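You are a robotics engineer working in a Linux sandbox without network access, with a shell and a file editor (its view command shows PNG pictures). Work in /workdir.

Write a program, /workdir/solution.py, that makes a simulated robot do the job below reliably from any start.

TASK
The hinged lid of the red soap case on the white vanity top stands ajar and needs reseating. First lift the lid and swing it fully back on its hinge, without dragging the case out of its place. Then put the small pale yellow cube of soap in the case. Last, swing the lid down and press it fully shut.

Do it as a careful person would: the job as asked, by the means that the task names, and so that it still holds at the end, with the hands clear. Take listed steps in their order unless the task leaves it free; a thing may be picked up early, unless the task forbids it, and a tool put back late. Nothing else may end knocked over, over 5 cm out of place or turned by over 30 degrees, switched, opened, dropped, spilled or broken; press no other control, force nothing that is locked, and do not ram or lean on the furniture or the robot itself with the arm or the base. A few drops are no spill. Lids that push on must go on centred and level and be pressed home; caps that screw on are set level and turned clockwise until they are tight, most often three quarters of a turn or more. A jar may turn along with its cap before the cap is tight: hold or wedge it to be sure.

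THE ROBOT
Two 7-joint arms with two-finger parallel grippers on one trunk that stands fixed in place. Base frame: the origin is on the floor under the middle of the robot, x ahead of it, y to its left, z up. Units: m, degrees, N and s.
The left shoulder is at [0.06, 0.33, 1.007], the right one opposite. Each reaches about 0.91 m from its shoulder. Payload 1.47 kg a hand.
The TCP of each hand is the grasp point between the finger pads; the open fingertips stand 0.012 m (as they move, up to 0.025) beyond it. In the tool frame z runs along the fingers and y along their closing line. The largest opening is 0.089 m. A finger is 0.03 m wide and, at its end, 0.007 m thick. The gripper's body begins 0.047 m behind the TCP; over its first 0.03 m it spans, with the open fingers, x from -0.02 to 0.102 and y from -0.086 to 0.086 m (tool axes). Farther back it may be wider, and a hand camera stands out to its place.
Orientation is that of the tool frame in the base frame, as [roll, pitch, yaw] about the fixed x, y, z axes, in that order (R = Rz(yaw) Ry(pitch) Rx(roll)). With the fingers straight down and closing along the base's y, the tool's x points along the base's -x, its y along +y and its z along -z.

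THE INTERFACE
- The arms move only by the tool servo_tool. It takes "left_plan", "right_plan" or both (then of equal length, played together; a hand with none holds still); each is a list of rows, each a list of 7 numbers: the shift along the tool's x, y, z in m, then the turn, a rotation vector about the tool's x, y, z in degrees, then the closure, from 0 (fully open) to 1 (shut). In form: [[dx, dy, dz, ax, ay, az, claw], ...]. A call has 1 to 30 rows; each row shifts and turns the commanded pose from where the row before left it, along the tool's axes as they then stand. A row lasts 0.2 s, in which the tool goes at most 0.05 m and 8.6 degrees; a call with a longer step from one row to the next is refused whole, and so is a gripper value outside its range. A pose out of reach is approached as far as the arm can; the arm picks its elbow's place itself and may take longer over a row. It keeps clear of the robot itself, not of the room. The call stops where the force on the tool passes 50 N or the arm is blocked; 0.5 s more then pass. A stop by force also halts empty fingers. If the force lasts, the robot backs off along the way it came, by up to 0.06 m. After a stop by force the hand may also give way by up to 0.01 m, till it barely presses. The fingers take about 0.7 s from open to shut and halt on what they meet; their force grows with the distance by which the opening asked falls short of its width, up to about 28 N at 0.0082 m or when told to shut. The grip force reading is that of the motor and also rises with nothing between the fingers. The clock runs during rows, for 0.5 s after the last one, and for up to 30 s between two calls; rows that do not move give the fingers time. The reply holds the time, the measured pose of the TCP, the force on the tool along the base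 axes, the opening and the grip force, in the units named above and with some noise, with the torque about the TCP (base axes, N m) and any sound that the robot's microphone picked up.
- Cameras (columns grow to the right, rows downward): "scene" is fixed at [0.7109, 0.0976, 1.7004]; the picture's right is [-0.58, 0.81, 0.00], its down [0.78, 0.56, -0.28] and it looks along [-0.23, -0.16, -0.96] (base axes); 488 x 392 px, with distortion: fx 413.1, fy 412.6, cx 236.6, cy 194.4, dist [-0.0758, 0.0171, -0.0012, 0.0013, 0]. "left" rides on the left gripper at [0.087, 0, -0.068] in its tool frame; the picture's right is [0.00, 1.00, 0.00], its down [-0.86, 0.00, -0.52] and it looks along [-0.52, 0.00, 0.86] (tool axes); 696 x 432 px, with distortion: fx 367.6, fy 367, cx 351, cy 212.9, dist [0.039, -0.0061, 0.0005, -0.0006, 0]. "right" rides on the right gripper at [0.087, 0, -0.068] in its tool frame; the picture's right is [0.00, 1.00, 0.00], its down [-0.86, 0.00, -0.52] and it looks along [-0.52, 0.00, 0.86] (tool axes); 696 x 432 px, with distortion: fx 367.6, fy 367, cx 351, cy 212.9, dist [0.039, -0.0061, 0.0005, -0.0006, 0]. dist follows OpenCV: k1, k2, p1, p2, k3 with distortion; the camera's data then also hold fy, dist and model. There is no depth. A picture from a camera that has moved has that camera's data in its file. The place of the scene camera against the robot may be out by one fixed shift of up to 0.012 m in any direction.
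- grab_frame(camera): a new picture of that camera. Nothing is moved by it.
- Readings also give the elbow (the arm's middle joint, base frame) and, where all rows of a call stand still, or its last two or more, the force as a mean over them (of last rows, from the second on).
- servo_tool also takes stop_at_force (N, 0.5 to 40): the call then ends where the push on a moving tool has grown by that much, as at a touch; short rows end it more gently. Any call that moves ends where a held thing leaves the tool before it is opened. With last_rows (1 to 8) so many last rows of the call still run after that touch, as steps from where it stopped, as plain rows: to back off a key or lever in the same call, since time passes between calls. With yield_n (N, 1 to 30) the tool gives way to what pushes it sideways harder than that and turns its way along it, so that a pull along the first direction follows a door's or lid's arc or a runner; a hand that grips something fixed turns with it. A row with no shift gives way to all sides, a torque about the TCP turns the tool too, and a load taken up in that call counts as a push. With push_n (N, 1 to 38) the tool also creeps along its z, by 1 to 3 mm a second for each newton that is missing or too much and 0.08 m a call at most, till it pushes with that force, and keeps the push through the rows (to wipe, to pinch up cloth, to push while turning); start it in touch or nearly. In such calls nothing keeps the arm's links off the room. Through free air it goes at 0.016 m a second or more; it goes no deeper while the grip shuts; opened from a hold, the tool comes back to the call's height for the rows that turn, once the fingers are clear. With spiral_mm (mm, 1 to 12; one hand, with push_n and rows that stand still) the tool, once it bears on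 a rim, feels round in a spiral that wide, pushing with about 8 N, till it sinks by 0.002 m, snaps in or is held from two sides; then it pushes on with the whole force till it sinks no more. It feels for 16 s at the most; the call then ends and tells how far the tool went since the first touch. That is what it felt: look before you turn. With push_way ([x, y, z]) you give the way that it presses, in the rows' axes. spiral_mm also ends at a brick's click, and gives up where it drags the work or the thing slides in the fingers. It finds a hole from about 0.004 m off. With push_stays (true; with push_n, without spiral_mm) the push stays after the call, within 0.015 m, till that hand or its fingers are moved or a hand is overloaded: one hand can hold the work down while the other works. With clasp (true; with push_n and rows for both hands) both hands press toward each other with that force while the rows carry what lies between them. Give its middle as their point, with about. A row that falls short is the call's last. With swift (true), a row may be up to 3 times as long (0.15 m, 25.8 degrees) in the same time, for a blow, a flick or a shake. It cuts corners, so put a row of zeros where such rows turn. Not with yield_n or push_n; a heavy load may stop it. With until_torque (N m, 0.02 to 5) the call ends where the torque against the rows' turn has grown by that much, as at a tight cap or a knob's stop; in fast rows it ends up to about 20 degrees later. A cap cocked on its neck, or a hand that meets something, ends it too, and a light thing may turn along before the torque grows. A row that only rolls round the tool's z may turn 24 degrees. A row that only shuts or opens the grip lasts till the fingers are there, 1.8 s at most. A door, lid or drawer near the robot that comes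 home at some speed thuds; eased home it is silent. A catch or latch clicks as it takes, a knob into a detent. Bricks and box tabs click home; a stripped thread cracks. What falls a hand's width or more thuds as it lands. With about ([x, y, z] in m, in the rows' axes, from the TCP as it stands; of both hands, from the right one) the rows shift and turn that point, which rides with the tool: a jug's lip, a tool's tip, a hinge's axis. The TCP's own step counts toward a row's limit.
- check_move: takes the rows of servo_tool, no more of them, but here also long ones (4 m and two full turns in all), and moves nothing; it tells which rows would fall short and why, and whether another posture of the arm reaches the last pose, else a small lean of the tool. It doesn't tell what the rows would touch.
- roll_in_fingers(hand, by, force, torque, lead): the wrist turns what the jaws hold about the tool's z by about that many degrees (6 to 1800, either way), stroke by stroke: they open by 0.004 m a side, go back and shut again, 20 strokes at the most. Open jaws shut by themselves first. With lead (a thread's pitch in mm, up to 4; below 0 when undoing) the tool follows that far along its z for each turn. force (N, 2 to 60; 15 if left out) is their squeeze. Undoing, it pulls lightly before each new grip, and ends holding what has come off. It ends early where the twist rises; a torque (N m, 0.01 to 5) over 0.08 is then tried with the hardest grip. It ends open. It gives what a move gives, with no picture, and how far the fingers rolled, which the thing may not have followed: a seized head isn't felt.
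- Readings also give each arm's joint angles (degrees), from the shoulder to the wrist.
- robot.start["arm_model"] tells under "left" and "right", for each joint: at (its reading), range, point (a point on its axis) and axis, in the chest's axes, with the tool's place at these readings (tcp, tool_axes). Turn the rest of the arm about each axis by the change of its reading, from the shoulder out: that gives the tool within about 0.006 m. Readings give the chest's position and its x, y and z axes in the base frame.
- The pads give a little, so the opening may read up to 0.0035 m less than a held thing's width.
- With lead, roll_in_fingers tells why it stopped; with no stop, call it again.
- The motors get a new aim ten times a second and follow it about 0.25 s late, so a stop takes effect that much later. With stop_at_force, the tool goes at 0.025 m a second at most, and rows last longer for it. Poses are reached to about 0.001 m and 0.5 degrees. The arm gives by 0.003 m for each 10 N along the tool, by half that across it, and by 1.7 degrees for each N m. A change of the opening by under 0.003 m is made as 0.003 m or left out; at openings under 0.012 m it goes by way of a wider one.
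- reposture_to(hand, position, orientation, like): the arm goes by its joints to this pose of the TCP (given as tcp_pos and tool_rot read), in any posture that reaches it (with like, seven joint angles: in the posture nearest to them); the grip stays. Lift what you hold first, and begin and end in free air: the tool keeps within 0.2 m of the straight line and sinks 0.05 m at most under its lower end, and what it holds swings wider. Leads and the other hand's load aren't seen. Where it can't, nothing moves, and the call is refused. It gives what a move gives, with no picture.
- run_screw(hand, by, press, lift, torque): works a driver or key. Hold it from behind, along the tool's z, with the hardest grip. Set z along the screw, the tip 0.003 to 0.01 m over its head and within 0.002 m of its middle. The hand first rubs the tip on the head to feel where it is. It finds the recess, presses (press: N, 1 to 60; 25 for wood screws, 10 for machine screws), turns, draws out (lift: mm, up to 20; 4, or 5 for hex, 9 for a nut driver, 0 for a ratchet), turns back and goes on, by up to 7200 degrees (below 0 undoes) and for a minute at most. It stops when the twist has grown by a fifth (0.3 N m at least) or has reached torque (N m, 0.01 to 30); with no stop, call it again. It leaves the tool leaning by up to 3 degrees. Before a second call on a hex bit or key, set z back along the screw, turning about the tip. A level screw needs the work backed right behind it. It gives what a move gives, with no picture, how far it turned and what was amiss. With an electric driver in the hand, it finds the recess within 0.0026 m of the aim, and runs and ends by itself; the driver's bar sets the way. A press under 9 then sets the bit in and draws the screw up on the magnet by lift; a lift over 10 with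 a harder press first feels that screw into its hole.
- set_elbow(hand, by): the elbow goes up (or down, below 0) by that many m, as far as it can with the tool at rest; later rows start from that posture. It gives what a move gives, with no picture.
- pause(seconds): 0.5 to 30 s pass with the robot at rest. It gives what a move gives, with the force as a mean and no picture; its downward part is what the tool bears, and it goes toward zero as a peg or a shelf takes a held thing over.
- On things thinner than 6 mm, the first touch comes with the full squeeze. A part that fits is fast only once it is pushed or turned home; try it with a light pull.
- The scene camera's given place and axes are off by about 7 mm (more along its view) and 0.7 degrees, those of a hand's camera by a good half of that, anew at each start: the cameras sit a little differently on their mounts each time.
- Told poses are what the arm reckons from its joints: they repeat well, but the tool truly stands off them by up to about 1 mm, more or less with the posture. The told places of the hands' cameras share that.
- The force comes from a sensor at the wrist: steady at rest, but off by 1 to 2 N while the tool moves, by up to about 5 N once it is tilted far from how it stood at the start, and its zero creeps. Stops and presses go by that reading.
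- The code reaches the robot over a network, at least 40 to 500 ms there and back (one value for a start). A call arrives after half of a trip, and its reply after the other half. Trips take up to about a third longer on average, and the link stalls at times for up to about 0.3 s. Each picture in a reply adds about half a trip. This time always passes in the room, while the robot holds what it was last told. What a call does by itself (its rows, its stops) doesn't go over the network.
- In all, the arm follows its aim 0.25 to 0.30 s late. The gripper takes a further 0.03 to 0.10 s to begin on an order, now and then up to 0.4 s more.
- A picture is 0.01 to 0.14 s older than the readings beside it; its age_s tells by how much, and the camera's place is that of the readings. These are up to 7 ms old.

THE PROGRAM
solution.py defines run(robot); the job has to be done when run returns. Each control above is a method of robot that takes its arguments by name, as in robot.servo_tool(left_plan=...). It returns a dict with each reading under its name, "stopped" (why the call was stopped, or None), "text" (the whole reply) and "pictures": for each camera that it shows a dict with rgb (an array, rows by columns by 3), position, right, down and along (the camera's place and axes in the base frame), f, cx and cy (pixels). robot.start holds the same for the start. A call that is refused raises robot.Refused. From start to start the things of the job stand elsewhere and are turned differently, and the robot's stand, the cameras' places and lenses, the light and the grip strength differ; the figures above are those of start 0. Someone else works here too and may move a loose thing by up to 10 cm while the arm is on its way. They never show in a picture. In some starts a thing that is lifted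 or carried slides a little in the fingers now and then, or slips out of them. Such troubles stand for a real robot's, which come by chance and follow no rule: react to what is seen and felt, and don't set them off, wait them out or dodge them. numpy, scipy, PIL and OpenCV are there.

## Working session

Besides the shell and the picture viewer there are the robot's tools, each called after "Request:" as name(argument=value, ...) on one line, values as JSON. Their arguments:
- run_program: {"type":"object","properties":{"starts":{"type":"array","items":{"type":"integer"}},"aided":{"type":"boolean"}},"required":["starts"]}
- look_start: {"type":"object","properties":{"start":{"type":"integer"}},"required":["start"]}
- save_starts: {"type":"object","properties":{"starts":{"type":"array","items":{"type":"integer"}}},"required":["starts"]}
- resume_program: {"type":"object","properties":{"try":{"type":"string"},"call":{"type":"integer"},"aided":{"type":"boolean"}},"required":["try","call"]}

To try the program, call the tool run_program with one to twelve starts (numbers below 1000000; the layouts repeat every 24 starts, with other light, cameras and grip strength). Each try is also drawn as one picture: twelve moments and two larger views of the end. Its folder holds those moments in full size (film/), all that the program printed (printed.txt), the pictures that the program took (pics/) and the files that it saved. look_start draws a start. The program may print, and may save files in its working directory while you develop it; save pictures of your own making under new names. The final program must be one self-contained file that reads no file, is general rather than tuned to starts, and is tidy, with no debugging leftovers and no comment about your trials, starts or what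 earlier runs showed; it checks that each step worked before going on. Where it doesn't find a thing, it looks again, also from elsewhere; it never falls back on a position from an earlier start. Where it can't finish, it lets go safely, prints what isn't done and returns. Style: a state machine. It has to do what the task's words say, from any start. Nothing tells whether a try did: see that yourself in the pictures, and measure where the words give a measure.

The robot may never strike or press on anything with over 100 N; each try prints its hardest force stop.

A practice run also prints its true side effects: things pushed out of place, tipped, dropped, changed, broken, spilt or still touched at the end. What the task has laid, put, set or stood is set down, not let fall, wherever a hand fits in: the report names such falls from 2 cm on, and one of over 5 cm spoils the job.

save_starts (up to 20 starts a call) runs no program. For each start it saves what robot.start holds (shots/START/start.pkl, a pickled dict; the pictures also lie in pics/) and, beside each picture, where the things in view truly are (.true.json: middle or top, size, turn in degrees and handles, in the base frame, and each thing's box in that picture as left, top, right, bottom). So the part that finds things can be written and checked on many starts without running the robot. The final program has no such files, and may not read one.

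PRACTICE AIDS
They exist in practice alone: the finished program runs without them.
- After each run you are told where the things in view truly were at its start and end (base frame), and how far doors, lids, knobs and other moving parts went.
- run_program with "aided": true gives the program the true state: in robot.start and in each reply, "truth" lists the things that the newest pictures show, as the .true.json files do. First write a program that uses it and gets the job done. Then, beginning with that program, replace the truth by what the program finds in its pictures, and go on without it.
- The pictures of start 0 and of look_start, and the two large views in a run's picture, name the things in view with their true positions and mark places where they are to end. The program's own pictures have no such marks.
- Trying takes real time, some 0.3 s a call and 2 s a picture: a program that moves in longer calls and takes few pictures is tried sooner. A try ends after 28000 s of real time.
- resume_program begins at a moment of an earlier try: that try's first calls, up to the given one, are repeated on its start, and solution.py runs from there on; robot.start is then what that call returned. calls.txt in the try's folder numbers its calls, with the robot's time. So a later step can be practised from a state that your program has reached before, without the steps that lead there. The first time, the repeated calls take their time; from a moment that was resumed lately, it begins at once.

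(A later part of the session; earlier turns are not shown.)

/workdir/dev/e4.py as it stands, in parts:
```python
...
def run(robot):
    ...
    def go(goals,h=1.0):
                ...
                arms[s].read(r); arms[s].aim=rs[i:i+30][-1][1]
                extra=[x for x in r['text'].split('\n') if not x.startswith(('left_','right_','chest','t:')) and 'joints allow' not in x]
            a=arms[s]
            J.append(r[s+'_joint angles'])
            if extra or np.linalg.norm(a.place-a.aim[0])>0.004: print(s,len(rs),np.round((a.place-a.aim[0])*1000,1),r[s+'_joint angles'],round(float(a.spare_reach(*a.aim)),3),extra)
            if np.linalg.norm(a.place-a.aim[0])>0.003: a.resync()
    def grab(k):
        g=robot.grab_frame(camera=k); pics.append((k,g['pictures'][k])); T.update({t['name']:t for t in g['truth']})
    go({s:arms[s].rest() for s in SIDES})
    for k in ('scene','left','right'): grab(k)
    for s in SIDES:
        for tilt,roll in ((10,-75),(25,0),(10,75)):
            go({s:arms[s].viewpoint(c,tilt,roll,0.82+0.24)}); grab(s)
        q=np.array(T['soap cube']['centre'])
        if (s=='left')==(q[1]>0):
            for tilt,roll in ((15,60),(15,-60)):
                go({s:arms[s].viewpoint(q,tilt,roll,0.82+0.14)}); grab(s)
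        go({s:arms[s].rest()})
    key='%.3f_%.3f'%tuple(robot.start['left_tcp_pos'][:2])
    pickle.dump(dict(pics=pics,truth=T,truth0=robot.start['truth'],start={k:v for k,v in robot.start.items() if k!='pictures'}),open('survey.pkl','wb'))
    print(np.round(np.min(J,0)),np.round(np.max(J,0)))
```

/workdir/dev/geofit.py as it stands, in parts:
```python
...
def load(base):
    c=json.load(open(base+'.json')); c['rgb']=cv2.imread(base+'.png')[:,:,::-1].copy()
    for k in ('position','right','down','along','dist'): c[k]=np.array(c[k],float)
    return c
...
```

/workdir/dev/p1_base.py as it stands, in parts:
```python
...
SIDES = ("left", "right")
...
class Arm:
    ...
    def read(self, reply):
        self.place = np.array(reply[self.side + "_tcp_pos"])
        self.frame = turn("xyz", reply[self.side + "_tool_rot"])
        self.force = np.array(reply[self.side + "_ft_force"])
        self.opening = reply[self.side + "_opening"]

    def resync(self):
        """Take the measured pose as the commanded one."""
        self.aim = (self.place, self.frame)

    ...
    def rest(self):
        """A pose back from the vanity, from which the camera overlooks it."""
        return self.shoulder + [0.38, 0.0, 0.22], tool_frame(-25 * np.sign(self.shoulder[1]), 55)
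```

Request:
run_program(starts=[0,1,2,3,4,5,6,7,8,9,10,11], aided=true)

```text
start 0: the program ran to its end; ended at 56 s after 25 calls; force stops 0; side effects: none; picture: runs/010_start0/film.png
truly, at the start (base frame, m): soap case lid middle [0.725, 0.07, 0.875], turned to 29.8 degrees (shut 0.0, open 130.0); soap cube middle [0.619, -0.097, 0.832], turned 85.0 degrees; soap case middle [0.721, 0.064, 0.836], turned -32.0 degrees; drinking glass middle [0.569, 0.39, 0.868], turned -90.0 degrees
truly, at the end (base frame, m): soap case lid middle [0.725, 0.07, 0.875], turned to 29.8 degrees (shut 0.0, open 130.0); soap cube middle [0.619, -0.097, 0.832], turned 85.0 degrees; soap case middle [0.721, 0.064, 0.836], turned -32.0 degrees; drinking glass middle [0.569, 0.39, 0.868], turned -90.0 degrees
truly, parts that move: soap case lid turns from 0 (shut) to 130 (open) degrees: 29.8 at the start, 29.8 to 29.8 on the way, 29.8 at the end; charger contact lid turns from 0 (shut) to 100 (open) degrees: 100 at the start, 100 to 100 on the way, 100 at the end; vaporiser switch turns from -9 (shut) to 9 (open) degrees: -9 at the start, -9 to -9 on the way, -9 at the end; roller heater switch turns from -9 (shut) to 9 (open) degrees: -9 at the start, -9 to -9 on the way, -9 at the end; hair dryer switch turns from -9 (shut) to 9 (open) degrees: -9 at the start, -9 to -9 on the way, -9 at the end
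[ -4. -54. -19.  56. -15.  42. -66.] [ 38.  35.  23. 139.  32.  74.  68.]

start 1: the program ran to its end; ended at 57 s after 25 calls; force stops 0; side effects: none; picture: runs/010_start1/film.png
truly, at the start (base frame, m): soap case lid middle [0.562, 0.035, 0.875], turned to 29.8 degrees (shut 0.0, open 130.0); soap cube middle [0.615, 0.15, 0.832], turned 30.0 degrees; soap case middle [0.561, 0.028, 0.836], turned -11.0 degrees; drinking glass middle [0.569, 0.29, 0.868], turned -90.0 degrees
truly, at the end (base frame, m): soap case lid middle [0.562, 0.035, 0.875], turned to 29.8 degrees (shut 0.0, open 130.0); soap cube middle [0.615, 0.15, 0.832], turned 30.0 degrees; soap case middle [0.561, 0.028, 0.836], turned -11.0 degrees; drinking glass middle [0.569, 0.29, 0.868], turned -90.0 degrees; electric toothbrush middle [0.689, 0.47, 0.93], turned -90.0 degrees
truly, parts that move: soap case lid turns from 0 (shut) to 130 (open) degrees: 29.8 at the start, 29.8 to 29.8 on the way, 29.8 at the end; brush head turns from 0 (shut) to 360 (open) degrees: -0 at the start, -0 to -0 on the way, -0 at the end; toothbrush button slides from 0 (shut) to 3 (open) mm: -0 at the start, -0 to -0 on the way, -0 at the end; roller heater switch turns from -9 (shut) to 9 (open) degrees: -9 at the start, -9 to -9 on the way, -9 at the end; vaporiser switch turns from -9 (shut) to 9 (open) degrees: -9 at the start, -9 to -9 on the way, -9 at the end; charger contact lid turns from 0 (shut) to 100 (open) degrees: 100 at the start, 100 to 100 on the way, 100 at the end; hair dryer switch turns from -9 (shut) to 9 (open) degrees: -9 at the start, -9 to -9 on the way, -9 at the end; vanity top middle drawer slides from 0 (shut) to 362 (open) mm: 0 at the start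, 0 to 0 on the way, 0 at the end
[  7. -56. -24.  82.  -7.  42. -64.] [ 28.  16.  23. 139.  19.  73.  69.]

start 2: the program ran to its end; ended at 64 s after 25 calls; force stops 0; side effects: none; picture: runs/010_start2/film.png
truly, at the start (base frame, m): soap case lid middle [0.635, 0.157, 0.875], turned to 29.8 degrees (shut 0.0, open 130.0); soap cube middle [0.74, -0.029, 0.832], turned -49.0 degrees; soap case middle [0.633, 0.164, 0.836], turned -163.0 degrees; drinking glass middle [0.569, 0.39, 0.868], turned -90.0 degrees; hair roller middle [0.689, 0.35, 0.851], turned -90.0 degrees; hair roller middle [0.689, 0.41, 0.851], turned -90.0 degrees
truly, at the end (base frame, m): soap case lid middle [0.635, 0.157, 0.875], turned to 29.8 degrees (shut 0.0, open 130.0); soap cube middle [0.74, -0.029, 0.832], turned -49.0 degrees; soap case middle [0.633, 0.164, 0.836], turned -163.0 degrees; drinking glass middle [0.569, 0.39, 0.868], turned -90.0 degrees
truly, parts that move: soap case lid turns from 0 (shut) to 130 (open) degrees: 29.8 at the start, 29.8 to 29.8 on the way, 29.8 at the end; roller heater switch turns from -9 (shut) to 9 (open) degrees: -9 at the start, -9 to -9 on the way, -9 at the end; vaporiser switch turns from -9 (shut) to 9 (open) degrees: -9 at the start, -9 to -9 on the way, -9 at the end; charger contact lid turns from 0 (shut) to 100 (open) degrees: 100 at the start, 100 to 100 on the way, 100 at the end; toothbrush button slides from 0 (shut) to 3 (open) mm: -0 at the start, -0 to -0 on the way, -0 at the end; hair dryer switch turns from -9 (shut) to 9 (open) degrees: -9 at the start, -9 to -9 on the way, -9 at the end
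[ -6. -52. -14.  62. -18.  44. -64.] [ 32.  41.  26. 138.  34.  72.  69.]

start 3: the program ran to its end; ended at 70 s after 25 calls; force stops 0; side effects: none; picture: runs/010_start3/film.png
truly, at the start (base frame, m): soap case lid middle [0.602, 0.064, 0.875], turned to 29.8 degrees (shut 0.0, open 130.0); soap cube middle [0.604, -0.025, 0.832], turned -100.0 degrees; soap case middle [0.609, 0.063, 0.836], turned 85.0 degrees; drinking glass middle [0.569, 0.29, 0.868], turned -90.0 degrees; hair roller middle [0.689, 0.25, 0.851], turned -90.0 degrees
truly, at the end (base frame, m): soap case lid middle [0.602, 0.064, 0.875], turned to 29.8 degrees (shut 0.0, open 130.0); soap cube middle [0.604, -0.025, 0.832], turned -100.0 degrees; soap case middle [0.609, 0.063, 0.836], turned 85.0 degrees; drinking glass middle [0.569, 0.29, 0.868], turned -90.0 degrees; toothbrush button middle [0.674, 0.47, 0.91], slid to -0.0 (shut 0.0, open 0.003); electric toothbrush middle [0.689, 0.47, 0.93], turned -90.0 degrees
truly, parts that move: soap case lid turns from 0 (shut) to 130 (open) degrees: 29.8 at the start, 29.8 to 29.8 on the way, 29.8 at the end; toothbrush button slides from 0 (shut) to 3 (open) mm: -0 at the start, -0 to -0 on the way, -0 at the end; brush head turns from 0 (shut) to 360 (open) degrees: -0 at the start, -0 to -0 on the way, -0 at the end; roller heater switch turns from -9 (shut) to 9 (open) degrees: -9 at the start, -9 to -9 on the way, -9 at the end; vaporiser switch turns from -9 (shut) to 9 (open) degrees: -9 at the start, -9 to -9 on the way, -9 at the end; charger contact lid turns from 0 (shut) to 100 (open) degrees: 100 at the start, 100 to 100 on the way, 100 at the end; hair dryer switch turns from -9 (shut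) to 9 (open) degrees: -9 at the start, -9 to -9 on the way, -9 at the end; vanity top right drawer slides from 0 (shut) to 362 (open) mm: 0 at the start, 0 to 0 on the way, 0 at the end
[  5. -55. -22.  59.  -7.  42. -66.] [ 38.  31.  16. 139.  24.  81.  69.]

start 4: the program ran to its end; ended at 57 s after 25 calls; force stops 0; side effects: none; picture: runs/010_start4/film.png
truly, at the start (base frame, m): soap case lid middle [0.649, -0.082, 0.875], turned to 29.8 degrees (shut 0.0, open 130.0); soap cube middle [0.57, -0.208, 0.832], turned -86.0 degrees; soap case middle [0.65, -0.075, 0.836], turned 168.0 degrees; drinking glass middle [0.569, 0.34, 0.868], turned -90.0 degrees
truly, at the end (base frame, m): soap case lid middle [0.649, -0.082, 0.875], turned to 29.8 degrees (shut 0.0, open 130.0); soap cube middle [0.57, -0.208, 0.832], turned -86.0 degrees; soap case middle [0.65, -0.075, 0.836], turned 168.0 degrees; drinking glass middle [0.569, 0.34, 0.868], turned -90.0 degrees
truly, parts that move: soap case lid turns from 0 (shut) to 130 (open) degrees: 29.8 at the start, 29.8 to 29.8 on the way, 29.8 at the end; toothbrush button slides from 0 (shut) to 3 (open) mm: -0 at the start, -0 to -0 on the way, -0 at the end; brush head turns from 0 (shut) to 360 (open) degrees: -0 at the start, -0 to -0 on the way, -0 at the end; charger contact lid turns from 0 (shut) to 100 (open) degrees: 100 at the start, 100 to 100 on the way, 100 at the end; vaporiser switch turns from -9 (shut) to 9 (open) degrees: -9 at the start, -9 to -9 on the way, -9 at the end; hair dryer switch turns from -9 (shut) to 9 (open) degrees: -9 at the start, -9 to -9 on the way, -9 at the end; roller heater switch turns from -9 (shut) to 9 (open) degrees: -9 at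 the start, -9 to -9 on the way, -9 at the end; vanity top right drawer slides from 0 (shut) to 362 (open) mm: 0 at the start, 0 to 0 on the way, 0 at the end
[-12. -58. -33.  60. -27.  42. -69.] [ 50.  35.  41. 139.  39.  77.  74.]

start 5: the program ran to its end; ended at 60 s after 25 calls; force stops 0; side effects: none; picture: runs/010_start5/film.png
truly, at the start (base frame, m): soap case lid middle [0.728, 0.247, 0.875], turned to 29.8 degrees (shut 0.0, open 130.0); soap cube middle [0.572, -0.044, 0.832], turned -25.0 degrees; soap case middle [0.726, 0.254, 0.836], turned -163.0 degrees; drinking glass middle [0.619, 0.39, 0.868], turned -90.0 degrees; hair dryer middle [0.799, -0.171, 0.852], turned -90.0 degrees; hair dryer switch middle [0.794, -0.212, 0.872], turned to -9.0 degrees (shut -9.0, open 9.0)
truly, at the end (base frame, m): soap case lid middle [0.728, 0.247, 0.875], turned to 29.8 degrees (shut 0.0, open 130.0); soap cube middle [0.572, -0.044, 0.832], turned -25.0 degrees; soap case middle [0.726, 0.254, 0.836], turned -163.0 degrees; drinking glass middle [0.619, 0.39, 0.868], turned -90.0 degrees
truly, parts that move: soap case lid turns from 0 (shut) to 130 (open) degrees: 29.8 at the start, 29.8 to 29.8 on the way, 29.8 at the end; hair dryer switch turns from -9 (shut) to 9 (open) degrees: -9 at the start, -9 to -9 on the way, -9 at the end; brush head turns from 0 (shut) to 360 (open) degrees: -0 at the start, -0 to -0 on the way, -0 at the end; roller heater switch turns from -9 (shut) to 9 (open) degrees: -9 at the start, -9 to -9 on the way, -9 at the end; toothbrush button slides from 0 (shut) to 3 (open) mm: -0 at the start, -0 to -0 on the way, -0 at the end; vaporiser switch turns from -9 (shut) to 9 (open)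 degrees: -9 at the start, -9 to -9 on the way, -9 at the end; charger contact lid turns from 0 (shut) to 100 (open) degrees: 100 at the start, 100 to 100 on the way, 100 at the end; vanity top right drawer slides from 0 (shut) to 362 (open) mm: 0 at the start, 0 to 0 on the way, 0 at the end
[ -3. -55. -22.  61. -35.  41. -68.] [ 25.  39.  39. 139.  31.  80.  69.]

start 6: the program ran to its end; ended at 62 s after 25 calls; force stops 0; side effects: none; picture: runs/010_start6/film.png
truly, at the start (base frame, m): soap case lid middle [0.561, 0.227, 0.875], turned to 29.8 degrees (shut 0.0, open 130.0); soap cube middle [0.541, -0.235, 0.832], turned -112.0 degrees; soap case middle [0.558, 0.233, 0.836], turned -153.0 degrees; drinking glass middle [0.569, 0.34, 0.868], turned -90.0 degrees
truly, at the end (base frame, m): soap case lid middle [0.561, 0.227, 0.875], turned to 29.8 degrees (shut 0.0, open 130.0); soap cube middle [0.541, -0.235, 0.832], turned -112.0 degrees; soap case middle [0.558, 0.233, 0.836], turned -153.0 degrees; brush head middle [0.678, 0.52, 1.032], turned to -0.0 degrees (shut 0.0, open 360.0); drinking glass middle [0.569, 0.34, 0.868], turned -90.0 degrees; toothbrush button middle [0.674, 0.52, 0.91], slid to -0.0 (shut 0.0, open 0.003)
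truly, parts that move: soap case lid turns from 0 (shut) to 130 (open) degrees: 29.8 at the start, 29.8 to 29.8 on the way, 29.8 at the end; brush head turns from 0 (shut) to 360 (open) degrees: -0 at the start, -0 to -0 on the way, -0 at the end; toothbrush button slides from 0 (shut) to 3 (open) mm: -0 at the start, -0 to -0 on the way, -0 at the end; roller heater switch turns from -9 (shut) to 9 (open) degrees: -9 at the start, -9 to -9 on the way, -9 at the end; vaporiser switch turns from -9 (shut) to 9 (open) degrees: -9 at the start, -9 to -9 on the way, -9 at the end; hair dryer switch turns from -9 (shut) to 9 (open) degrees: -9 at the start, -9 to -9 on the way, -9 at the end
[  8. -58. -26.  64. -21.  42. -65.] [ 38.  32.  30. 139.  21.  69.  69.]

start 7: the program ran to its end; ended at 58 s after 25 calls; force stops 0; side effects: none; picture: runs/010_start7/film.png
truly, at the start (base frame, m): soap case lid middle [0.543, 0.103, 0.875], turned to 29.8 degrees (shut 0.0, open 130.0); soap cube middle [0.588, 0.195, 0.832], turned -158.0 degrees; soap case middle [0.543, 0.096, 0.836], turned 0.0 degrees; drinking glass middle [0.569, 0.39, 0.868], turned -90.0 degrees; hair roller middle [0.689, 0.35, 0.851], turned -90.0 degrees; hair roller middle [0.689, 0.41, 0.851], turned -90.0 degrees; hair dryer middle [0.749, -0.171, 0.852], turned -90.0 degrees
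truly, at the end (base frame, m): soap case lid middle [0.543, 0.103, 0.875], turned to 29.8 degrees (shut 0.0, open 130.0); soap cube middle [0.588, 0.195, 0.832], turned -158.0 degrees; soap case middle [0.543, 0.096, 0.836], turned 0.0 degrees; drinking glass middle [0.569, 0.39, 0.868], turned -90.0 degrees
truly, parts that move: soap case lid turns from 0 (shut) to 130 (open) degrees: 29.8 at the start, 29.8 to 29.8 on the way, 29.8 at the end; brush head turns from 0 (shut) to 360 (open) degrees: -0 at the start, -0 to -0 on the way, -0 at the end; roller heater switch turns from -9 (shut) to 9 (open) degrees: -9 at the start, -9 to -9 on the way, -9 at the end; vaporiser switch turns from -9 (shut) to 9 (open) degrees: -9 at the start, -9 to -9 on the way, -9 at the end; charger contact lid turns from 0 (shut) to 100 (open) degrees: 100 at the start, 100 to 100 on the way, 100 at the end; hair dryer switch turns from -9 (shut) to 9 (open) degrees: -9 at the start, -9 to -9 on the way, -9 at the end; vanity top right drawer slides from 0 (shut) to 362 (open) mm: 0 at the start, 0 to 0 on the way, 0 at the end; vanity top middle drawer slides from 0 (shut) to 362 (open) mm: 0 at the start, 0 to 0 on the way, 0 at the end
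[  4. -57. -24.  71. -15.  42. -67.] [ 30.  25.  30. 139.  25.  77.  71.]

start 8: the program ran to its end; ended at 59 s after 25 calls; force stops 0; side effects: none; picture: runs/010_start8/film.png
truly, at the start (base frame, m): soap case lid middle [0.631, 0.159, 0.875], turned to 29.8 degrees (shut 0.0, open 130.0); soap cube middle [0.629, -0.011, 0.832], turned 172.0 degrees; soap case middle [0.624, 0.161, 0.836], turned -110.0 degrees; drinking glass middle [0.619, 0.29, 0.868], turned -90.0 degrees; tissue wad middle [0.607, 0.523, 0.834], turned -89.0 degrees; toothbrush button middle [0.724, 0.47, 0.91], slid to -0.0 (shut 0.0, open 0.003); electric toothbrush middle [0.739, 0.47, 0.93], turned -90.0 degrees; hair roller middle [0.739, 0.31, 0.851], turned -90.0 degrees; lotion bottle middle [0.669, 0.64, 0.911], turned -90.0 degrees; hair roller middle [0.739, 0.25, 0.851], turned -90.0 degrees
truly, at the end (base frame, m): soap case lid middle [0.631, 0.159, 0.875], turned to 29.8 degrees (shut 0.0, open 130.0); soap cube middle [0.629, -0.011, 0.832], turned 172.0 degrees; soap case middle [0.624, 0.161, 0.836], turned -110.0 degrees; drinking glass middle [0.619, 0.29, 0.868], turned -90.0 degrees; toothbrush button middle [0.724, 0.47, 0.91], slid to -0.0 (shut 0.0, open 0.003)
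truly, parts that move: soap case lid turns from 0 (shut) to 130 (open) degrees: 29.8 at the start, 29.8 to 29.8 on the way, 29.8 at the end; toothbrush button slides from 0 (shut) to 3 (open) mm: -0 at the start, -0 to -0 on the way, -0 at the end; brush head turns from 0 (shut) to 360 (open) degrees: -0 at the start, -0 to -0 on the way, -0 at the end; roller heater switch turns from -9 (shut) to 9 (open) degrees: -9 at the start, -9 to -9 on the way, -9 at the end; vaporiser switch turns from -9 (shut) to 9 (open) degrees: -9 at the start, -9 to -9 on the way, -9 at the end; charger contact lid turns from 0 (shut) to 100 (open) degrees: 100 at the start, 100 to 100 on the way, 100 at the end; vanity top right drawer slides from 0 (shut) to 362 (open) mm: 0 at the start, 0 to 0 on the way, 0 at the end
[-18. -52. -14.  66. -15.  44. -63.] [ 35.  29.  34. 138.  43.  72.  71.]

start 9: the program ran to its end; ended at 53 s after 25 calls; force stops 0; side effects: none; picture: runs/010_start9/film.png
truly, at the start (base frame, m): soap case lid middle [0.739, 0.026, 0.875], turned to 29.8 degrees (shut 0.0, open 130.0); soap cube middle [0.564, -0.214, 0.832], turned 140.0 degrees; soap case middle [0.734, 0.031, 0.836], turned -136.0 degrees; hair dryer middle [0.749, -0.221, 0.852], turned -90.0 degrees; hair dryer switch middle [0.744, -0.262, 0.872], turned to -9.0 degrees (shut -9.0, open 9.0); drinking glass middle [0.569, 0.34, 0.868], turned -90.0 degrees
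truly, at the end (base frame, m): soap case lid middle [0.739, 0.026, 0.875], turned to 29.8 degrees (shut 0.0, open 130.0); soap cube middle [0.564, -0.214, 0.832], turned 140.0 degrees; soap case middle [0.734, 0.031, 0.836], turned -136.0 degrees; drinking glass middle [0.569, 0.34, 0.868], turned -90.0 degrees
truly, parts that move: soap case lid turns from 0 (shut) to 130 (open) degrees: 29.8 at the start, 29.8 to 29.8 on the way, 29.8 at the end; hair dryer switch turns from -9 (shut) to 9 (open) degrees: -9 at the start, -9 to -9 on the way, -9 at the end; toothbrush button slides from 0 (shut) to 3 (open) mm: -0 at the start, -0 to -0 on the way, -0 at the end; brush head turns from 0 (shut) to 360 (open) degrees: -0 at the start, -0 to -0 on the way, -0 at the end; vaporiser switch turns from -9 (shut) to 9 (open) degrees: -9 at the start, -9 to -9 on the way, -9 at the end; roller heater switch turns from -9 (shut) to 9 (open) degrees: -9 at the start, -9 to -9 on the way, -9 at the end; charger contact lid turns from 0 (shut) to 100 (open) degrees: 100 at the start, 100 to 100 on the way, 100 at the end
[ -2. -66. -67.  58. -31.  42. -73.] [ 88.  38.  24. 139.  30.  72.  67.]

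start 10: the program ran to its end; ended at 56 s after 25 calls; force stops 0; side effects: none; picture: runs/010_start10/film.png
truly, at the start (base frame, m): soap case lid middle [0.644, 0.131, 0.875], turned to 29.8 degrees (shut 0.0, open 130.0); soap cube middle [0.567, -0.236, 0.832], turned -81.0 degrees; soap case middle [0.65, 0.128, 0.836], turned 61.0 degrees; drinking glass middle [0.569, 0.34, 0.868], turned -90.0 degrees; hair dryer middle [0.749, -0.22, 0.852], turned -90.0 degrees
truly, at the end (base frame, m): soap case lid middle [0.644, 0.131, 0.875], turned to 29.8 degrees (shut 0.0, open 130.0); soap cube middle [0.567, -0.236, 0.832], turned -81.0 degrees; soap case middle [0.65, 0.128, 0.836], turned 61.0 degrees; drinking glass middle [0.569, 0.34, 0.868], turned -90.0 degrees
truly, parts that move: soap case lid turns from 0 (shut) to 130 (open) degrees: 29.8 at the start, 29.8 to 29.8 on the way, 29.8 at the end; toothbrush button slides from 0 (shut) to 3 (open) mm: -0 at the start, -0 to -0 on the way, -0 at the end; brush head turns from 0 (shut) to 360 (open) degrees: -0 at the start, -0 to -0 on the way, -0 at the end; roller heater switch turns from -9 (shut) to 9 (open) degrees: -9 at the start, -9 to -9 on the way, -9 at the end; vaporiser switch turns from -9 (shut) to 9 (open) degrees: -9 at the start, -9 to -9 on the way, -9 at the end; charger contact lid turns from 0 (shut) to 100 (open) degrees: 100 at the start, 100 to 100 on the way, 100 at the end; hair dryer switch turns from -9 (shut) to 9 (open) degrees: -9 at the start, -9 to -9 on the way, -9 at the end
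[ -7. -55. -22.  67. -13.  42. -63.] [ 34.  29.  24. 139.  34.  74.  70.]

start 11: the program ran to its end; ended at 36 s after 27 calls; force stops 0; side effects: none; picture: runs/010_start11/film.png
truly, at the start (base frame, m): soap case lid middle [0.643, 0.156, 0.875], turned to 29.8 degrees (shut 0.0, open 130.0); soap cube middle [0.67, 0.068, 0.832], turned 81.0 degrees; soap case middle [0.642, 0.163, 0.836], turned -176.0 degrees; drinking glass middle [0.619, 0.39, 0.868], turned -90.0 degrees; brush head middle [0.728, 0.57, 1.032], turned to -0.0 degrees (shut 0.0, open 360.0); hair roller middle [0.739, 0.35, 0.851], turned -90.0 degrees; hair dryer middle [0.799, -0.171, 0.852], turned -90.0 degrees; hair roller middle [0.739, 0.41, 0.851], turned -90.0 degrees; hair dryer switch middle [0.794, -0.212, 0.872], turned to -9.0 degrees (shut -9.0, open 9.0); tissue wad middle [0.608, 0.623, 0.834], turned -89.0 degrees; electric toothbrush middle [0.739, 0.57, 0.93], turned -90.0 degrees
truly, at the end (base frame, m): soap case lid middle [0.643, 0.156, 0.875], turned to 29.8 degrees (shut 0.0, open 130.0); soap cube middle [0.67, 0.068, 0.832], turned 81.0 degrees; soap case middle [0.642, 0.163, 0.836], turned -176.0 degrees; drinking glass middle [0.619, 0.39, 0.868], turned -90.0 degrees; brush head middle [0.728, 0.57, 1.032], turned to -0.0 degrees (shut 0.0, open 360.0); hair roller middle [0.739, 0.35, 0.851], turned -90.0 degrees; hair roller middle [0.739, 0.41, 0.851], turned -90.0 degrees; tissue wad middle [0.608, 0.623, 0.834], turned -89.0 degrees
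truly, parts that move: soap case lid turns from 0 (shut) to 130 (open) degrees: 29.8 at the start, 29.8 to 29.8 on the way, 29.8 at the end; brush head turns from 0 (shut) to 360 (open) degrees: -0 at the start, -0 to -0 on the way, -0 at the end; hair dryer switch turns from -9 (shut) to 9 (open) degrees: -9 at the start, -9 to -9 on the way, -9 at the end; roller heater switch turns from -9 (shut) to 9 (open) degrees: -9 at the start, -9 to -9 on the way, -9 at the end; vaporiser switch turns from -9 (shut) to 9 (open) degrees: -9 at the start, -9 to -9 on the way, -9 at the end; charger contact lid turns from 0 (shut) to 100 (open) degrees: 100 at the start, 100 to 100 on the way, 100 at the end; toothbrush button slides from 0 (shut) to 3 (open) mm: -0 at the start, -0 to -0 on the way, -0 at the end
left 40 [ -19.1    6.4 -105.3] [144.7, -102.3, -9.9, 117.3, -80.2, 155.1, -175.2] 0.107 ["left hand out of reach, approached as far as the arm can: row 1 (row 1: the arm would meet the robot's body; short by 0.004 m and 6.0 degrees)"]
left 12 [-217.   102.6   41.6] [144.6, -102.3, -10.0, 117.3, -80.2, 155.1, -175.2] 0.074 ['left hand out of reach, approached as far as the arm can: row 2 (row 2: joint 7 at its end (1 is at the shoulder); short by 0.024 m and 6.0 degrees)']
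left 22 [-185.2  162.9   45.6] [144.6, -102.3, -10.0, 117.3, -80.2, 155.1, -175.2] 0.159 ['left hand out of reach, approached as far as the arm can: row 2 (row 2: joint 7 at its end (1 is at the shoulder); short by 0.013 m and 7.0 degrees)']
left 33 [-180.2  230.8   41.6] [144.6, -102.3, -10.0, 117.3, -80.2, 155.1, -175.2] 0.074 ["left hand out of reach, approached as far as the arm can: row 1 (row 1: the arm would meet the robot's body; short by 0.01 m and 7.0 degrees)"]
left 31 [-213.7  279.3  137. ] [145.5, -102.7, -9.4, 117.4, -81.0, 155.7, -175.3] 0.095 ["left hand out of reach, approached as far as the arm can: row 1 (row 1: the arm would meet the robot's body; short by 0.014 m and 0.0 degrees)"]
left 14 [-232.3  235.5  137.1] [145.5, -102.6, -9.5, 117.4, -81.0, 155.7, -175.3] 0.095 ['left hand out of reach, approached as far as the arm can: row 2 (row 2: joint 7 at its end (1 is at the shoulder); short by 0.029 m and 6.0 degrees)']
left 28 [ -17.5    5.8 -106.2] [145.5, -102.6, -9.5, 117.4, -81.0, 155.7, -175.3] 0.107 ["left hand out of reach, approached as far as the arm can: row 2 (row 2: the arm would meet the robot's body; short by 0.004 m and 6.0 degrees)"]
[ -11. -103.  -13.   58.  -81.   44. -175.] [146.  39.  46. 139.  38. 156.  74.]
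```

```bash
cd /workdir && python -c "
import pickle,numpy as np
for s in range(24):
    d=pickle.load(open(f'shots/{s}/start.pkl','rb'))
    print(s,*[(np.round(d[h+'_tcp_pos'],2).tolist(),np.round(d[h+'_tool_rot']).astype(int).tolist(),np.round(d[h+'_joint angles']).astype(int).tolist()) for h in ('left','right')])
"; head -c 1500 runs/010_start11/calls.txt
```

```text
0 ([0.35, 0.17, 1.1], [-180, 0, 180], [62, -32, -24, 121, -12, 88, -138]) ([0.37, -0.14, 1.12], [-180, 0, 180], [57, -24, -19, 113, -8, 90, -140])
1 ([0.34, 0.19, 1.16], [-180, 0, 180], [63, -32, -24, 110, -12, 99, -139]) ([0.38, -0.11, 1.14], [180, 0, 180], [47, -16, -10, 105, -3, 91, -142])
2 ([0.38, 0.26, 1.12], [-180, 0, 180], [51, -33, -27, 118, -14, 92, -153]) ([0.38, -0.08, 1.14], [180, 0, -180], [41, -11, -3, 100, 0, 91, -142])
3 ([0.36, 0.16, 1.12], [180, 0, -180], [70, -30, -29, 116, -14, 91, -135]) ([0.36, -0.14, 1.16], [180, 0, 180], [58, -22, -19, 104, -7, 96, -141])
4 ([0.37, 0.12, 1.16], [-180, 0, -180], [51, -17, -13, 101, -4, 95, -142]) ([0.33, -0.21, 1.13], [180, 0, 180], [64, -38, -25, 119, -15, 96, -138])
5 ([0.37, 0.28, 1.1], [-180, 0, 180], [67, -44, -36, 122, -24, 96, -143]) ([0.46, -0.02, 1.1], [180, 0, -180], [26, 6, 13, 88, -1, 86, -142])
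6 ([0.32, 0.23, 1.17], [180, 0, 180], [78, -45, -29, 113, -21, 107, -130]) ([0.32, -0.03, 1.16], [180, 0, 180], [45, -13, 3, 98, 1, 95, -132])
7 ([0.38, 0.26, 1.13], [180, 0, -180], [73, -40, -38, 115, -24, 97, -142]) ([0.39, -0.07, 1.11], [180, 0, 180], [38, -11, 0, 104, 0, 87, -141])
8 ([0.48, 0.39, 1.07], [-180, 0, -180], [-56, -15, 41, 111, 10, 80, 163]) ([0.38, -0.1, 1.1], [180, 0, -180], [49, -16, -11, 111, -3, 85, -141])
9 ([0.35, 0.18, 1.14], [-180, 0, 180], [64, -31, -24, 115, -12, 94, -138]) ([0.43, -0.17, 1.07], [-180, 0, -180], [83, -24, -49, 115, -18, 82, -140])
10 ([0.36, 0.16, 1.13], [180, 0, 180], [54, -27, -18, 115, -8, 91, -142]) ([0.38, -0.1, 1.09], [180, 0, -180], [49, -16, -11, 113, -3, 83, -141])
11 ([0.41, 0.34, 1.07], [180, 0, 180], [44, -31, -34, 123, -17, 84, -164]) ([0.49, -0.09, 1.11], [-180, 0, 180], [14, 3, 17, 89, -1, 88, -150])
12 ([0.4, 0.23, 1.1], [-180, 0, -180], [54, -28, -28, 118, -13, 87, -151]) ([0.39, -0.05, 1.1], [-180, 0, 180], [34, -9, 6, 104, 1, 85, -140])
13 ([0.39, 0.25, 1.1], [-180, 0, 180], [40, -29, -20, 120, -9, 88, -157]) ([0.38, -0.08, 1.1], [-180, 0, -180], [44, -14, -5, 109, -1, 84, -141])
14 ([0.43, 0.18, 1.08], [-180, 0, 180], [38, -17, -13, 115, -4, 82, -154]) ([0.37, -0.13, 1.09], [-180, 0, 180], [57, -23, -19, 118, -7, 83, -140])
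15 ([0.37, 0.28, 1.15], [-180, 0, 180], [76, -43, -38, 113, -26, 103, -140]) ([0.38, -0.09, 1.11], [180, 0, 180], [44, -14, -6, 108, -2, 86, -142])
16 ([0.36, 0.29, 1.15], [-180, 0, 180], [65, -42, -33, 114, -22, 102, -146]) ([0.39, -0.04, 1.07], [-180, 0, -180], [36, -8, 5, 108, 1, 80, -139])
17 ([0.34, 0.19, 1.11], [180, 0, 180], [60, -35, -23, 122, -13, 91, -139]) ([0.36, -0.15, 1.09], [-180, 0, -180], [62, -28, -24, 120, -11, 86, -138])
18 ([0.43, 0.18, 1.08], [180, 0, -180], [77, -24, -44, 115, -16, 83, -142]) ([0.36, -0.15, 1.09], [-180, 0, -180], [62, -28, -24, 120, -11, 86, -138])
19 ([0.37, 0.39, 1.08], [-180, 0, 180], [-46, -36, 24, 127, 14, 86, 154]) ([0.39, -0.03, 1.06], [180, 0, -180], [38, -6, 4, 108, 0, 78, -138])
20 ([0.37, 0.27, 1.1], [180, 0, 180], [79, -48, -41, 120, -30, 99, -136]) ([0.38, -0.1, 1.15], [180, 0, 180], [52, -16, -13, 103, -3, 92, -141])
21 ([0.38, 0.08, 1.15], [-180, 0, -180], [40, -12, -2, 99, 0, 93, -142]) ([0.33, -0.21, 1.17], [-180, 0, 180], [68, -36, -26, 111, -15, 102, -137])
22 ([0.35, 0.17, 1.13], [-180, 0, 180], [64, -30, -25, 115, -12, 92, -138]) ([0.35, -0.17, 1.1], [180, 0, -180], [63, -32, -25, 122, -13, 88, -138])
23 ([0.32, 0.22, 1.14], [-180, 0, 180], [66, -42, -26, 120, -17, 99, -136]) ([0.51, -0.07, 1.1], [-180, 0, 180], [6, 10, 26, 83, -4, 88, -148])
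1 3.5 s servo_tool
2 4.4 s servo_tool
3 11.0 s servo_tool
4 12.0 s servo_tool
5 12.1 s grab_frame
6 12.2 s grab_frame
7 12.3 s grab_frame
8 13.3 s servo_tool
9 13.4 s grab_frame
10 14.5 s servo_tool
11 14.6 s grab_frame
12 15.6 s servo_tool
13 16.4 s servo_tool
14 16.5 s grab_frame
15 17.6 s servo_tool
16 18.4 s servo_tool
17 18.4 s grab_frame
18 19.5 s servo_tool
19 19.6 s grab_frame
20 20.6 s servo_tool
21 25.4 s servo_tool
22 25.5 s grab_frame
23 28.9 s servo_tool
24 29.0 s grab_frame
25 32.5 s servo_tool
26 32.6 s grab_frame
27 36.4 s servo_tool
```

```bash
cd /workdir && python - <<'E'
s=open('dev/e4.py').read()
s=s.replace("""    go({s:arms[s].rest() for s in SIDES})
""","""    for s in SIDES:
        p,R=arms[s].rest()
        r=robot.reposture_to(hand=s,position=p.tolist(),orientation=Rotation.from_matrix(R).as_euler('xyz',degrees=True).tolist(),like=[0,-45,0,135,0,45,0])
        arms[s].read(r); arms[s].resync(); print(r['t'],r[s+'_joint angles'],np.round((arms[s].place-p)*1000))
""")
open('dev/e4.py','w').write(s)
E
cat dev/p1_base.py dev/e4.py > solution.py
```

```text
(no output)
```

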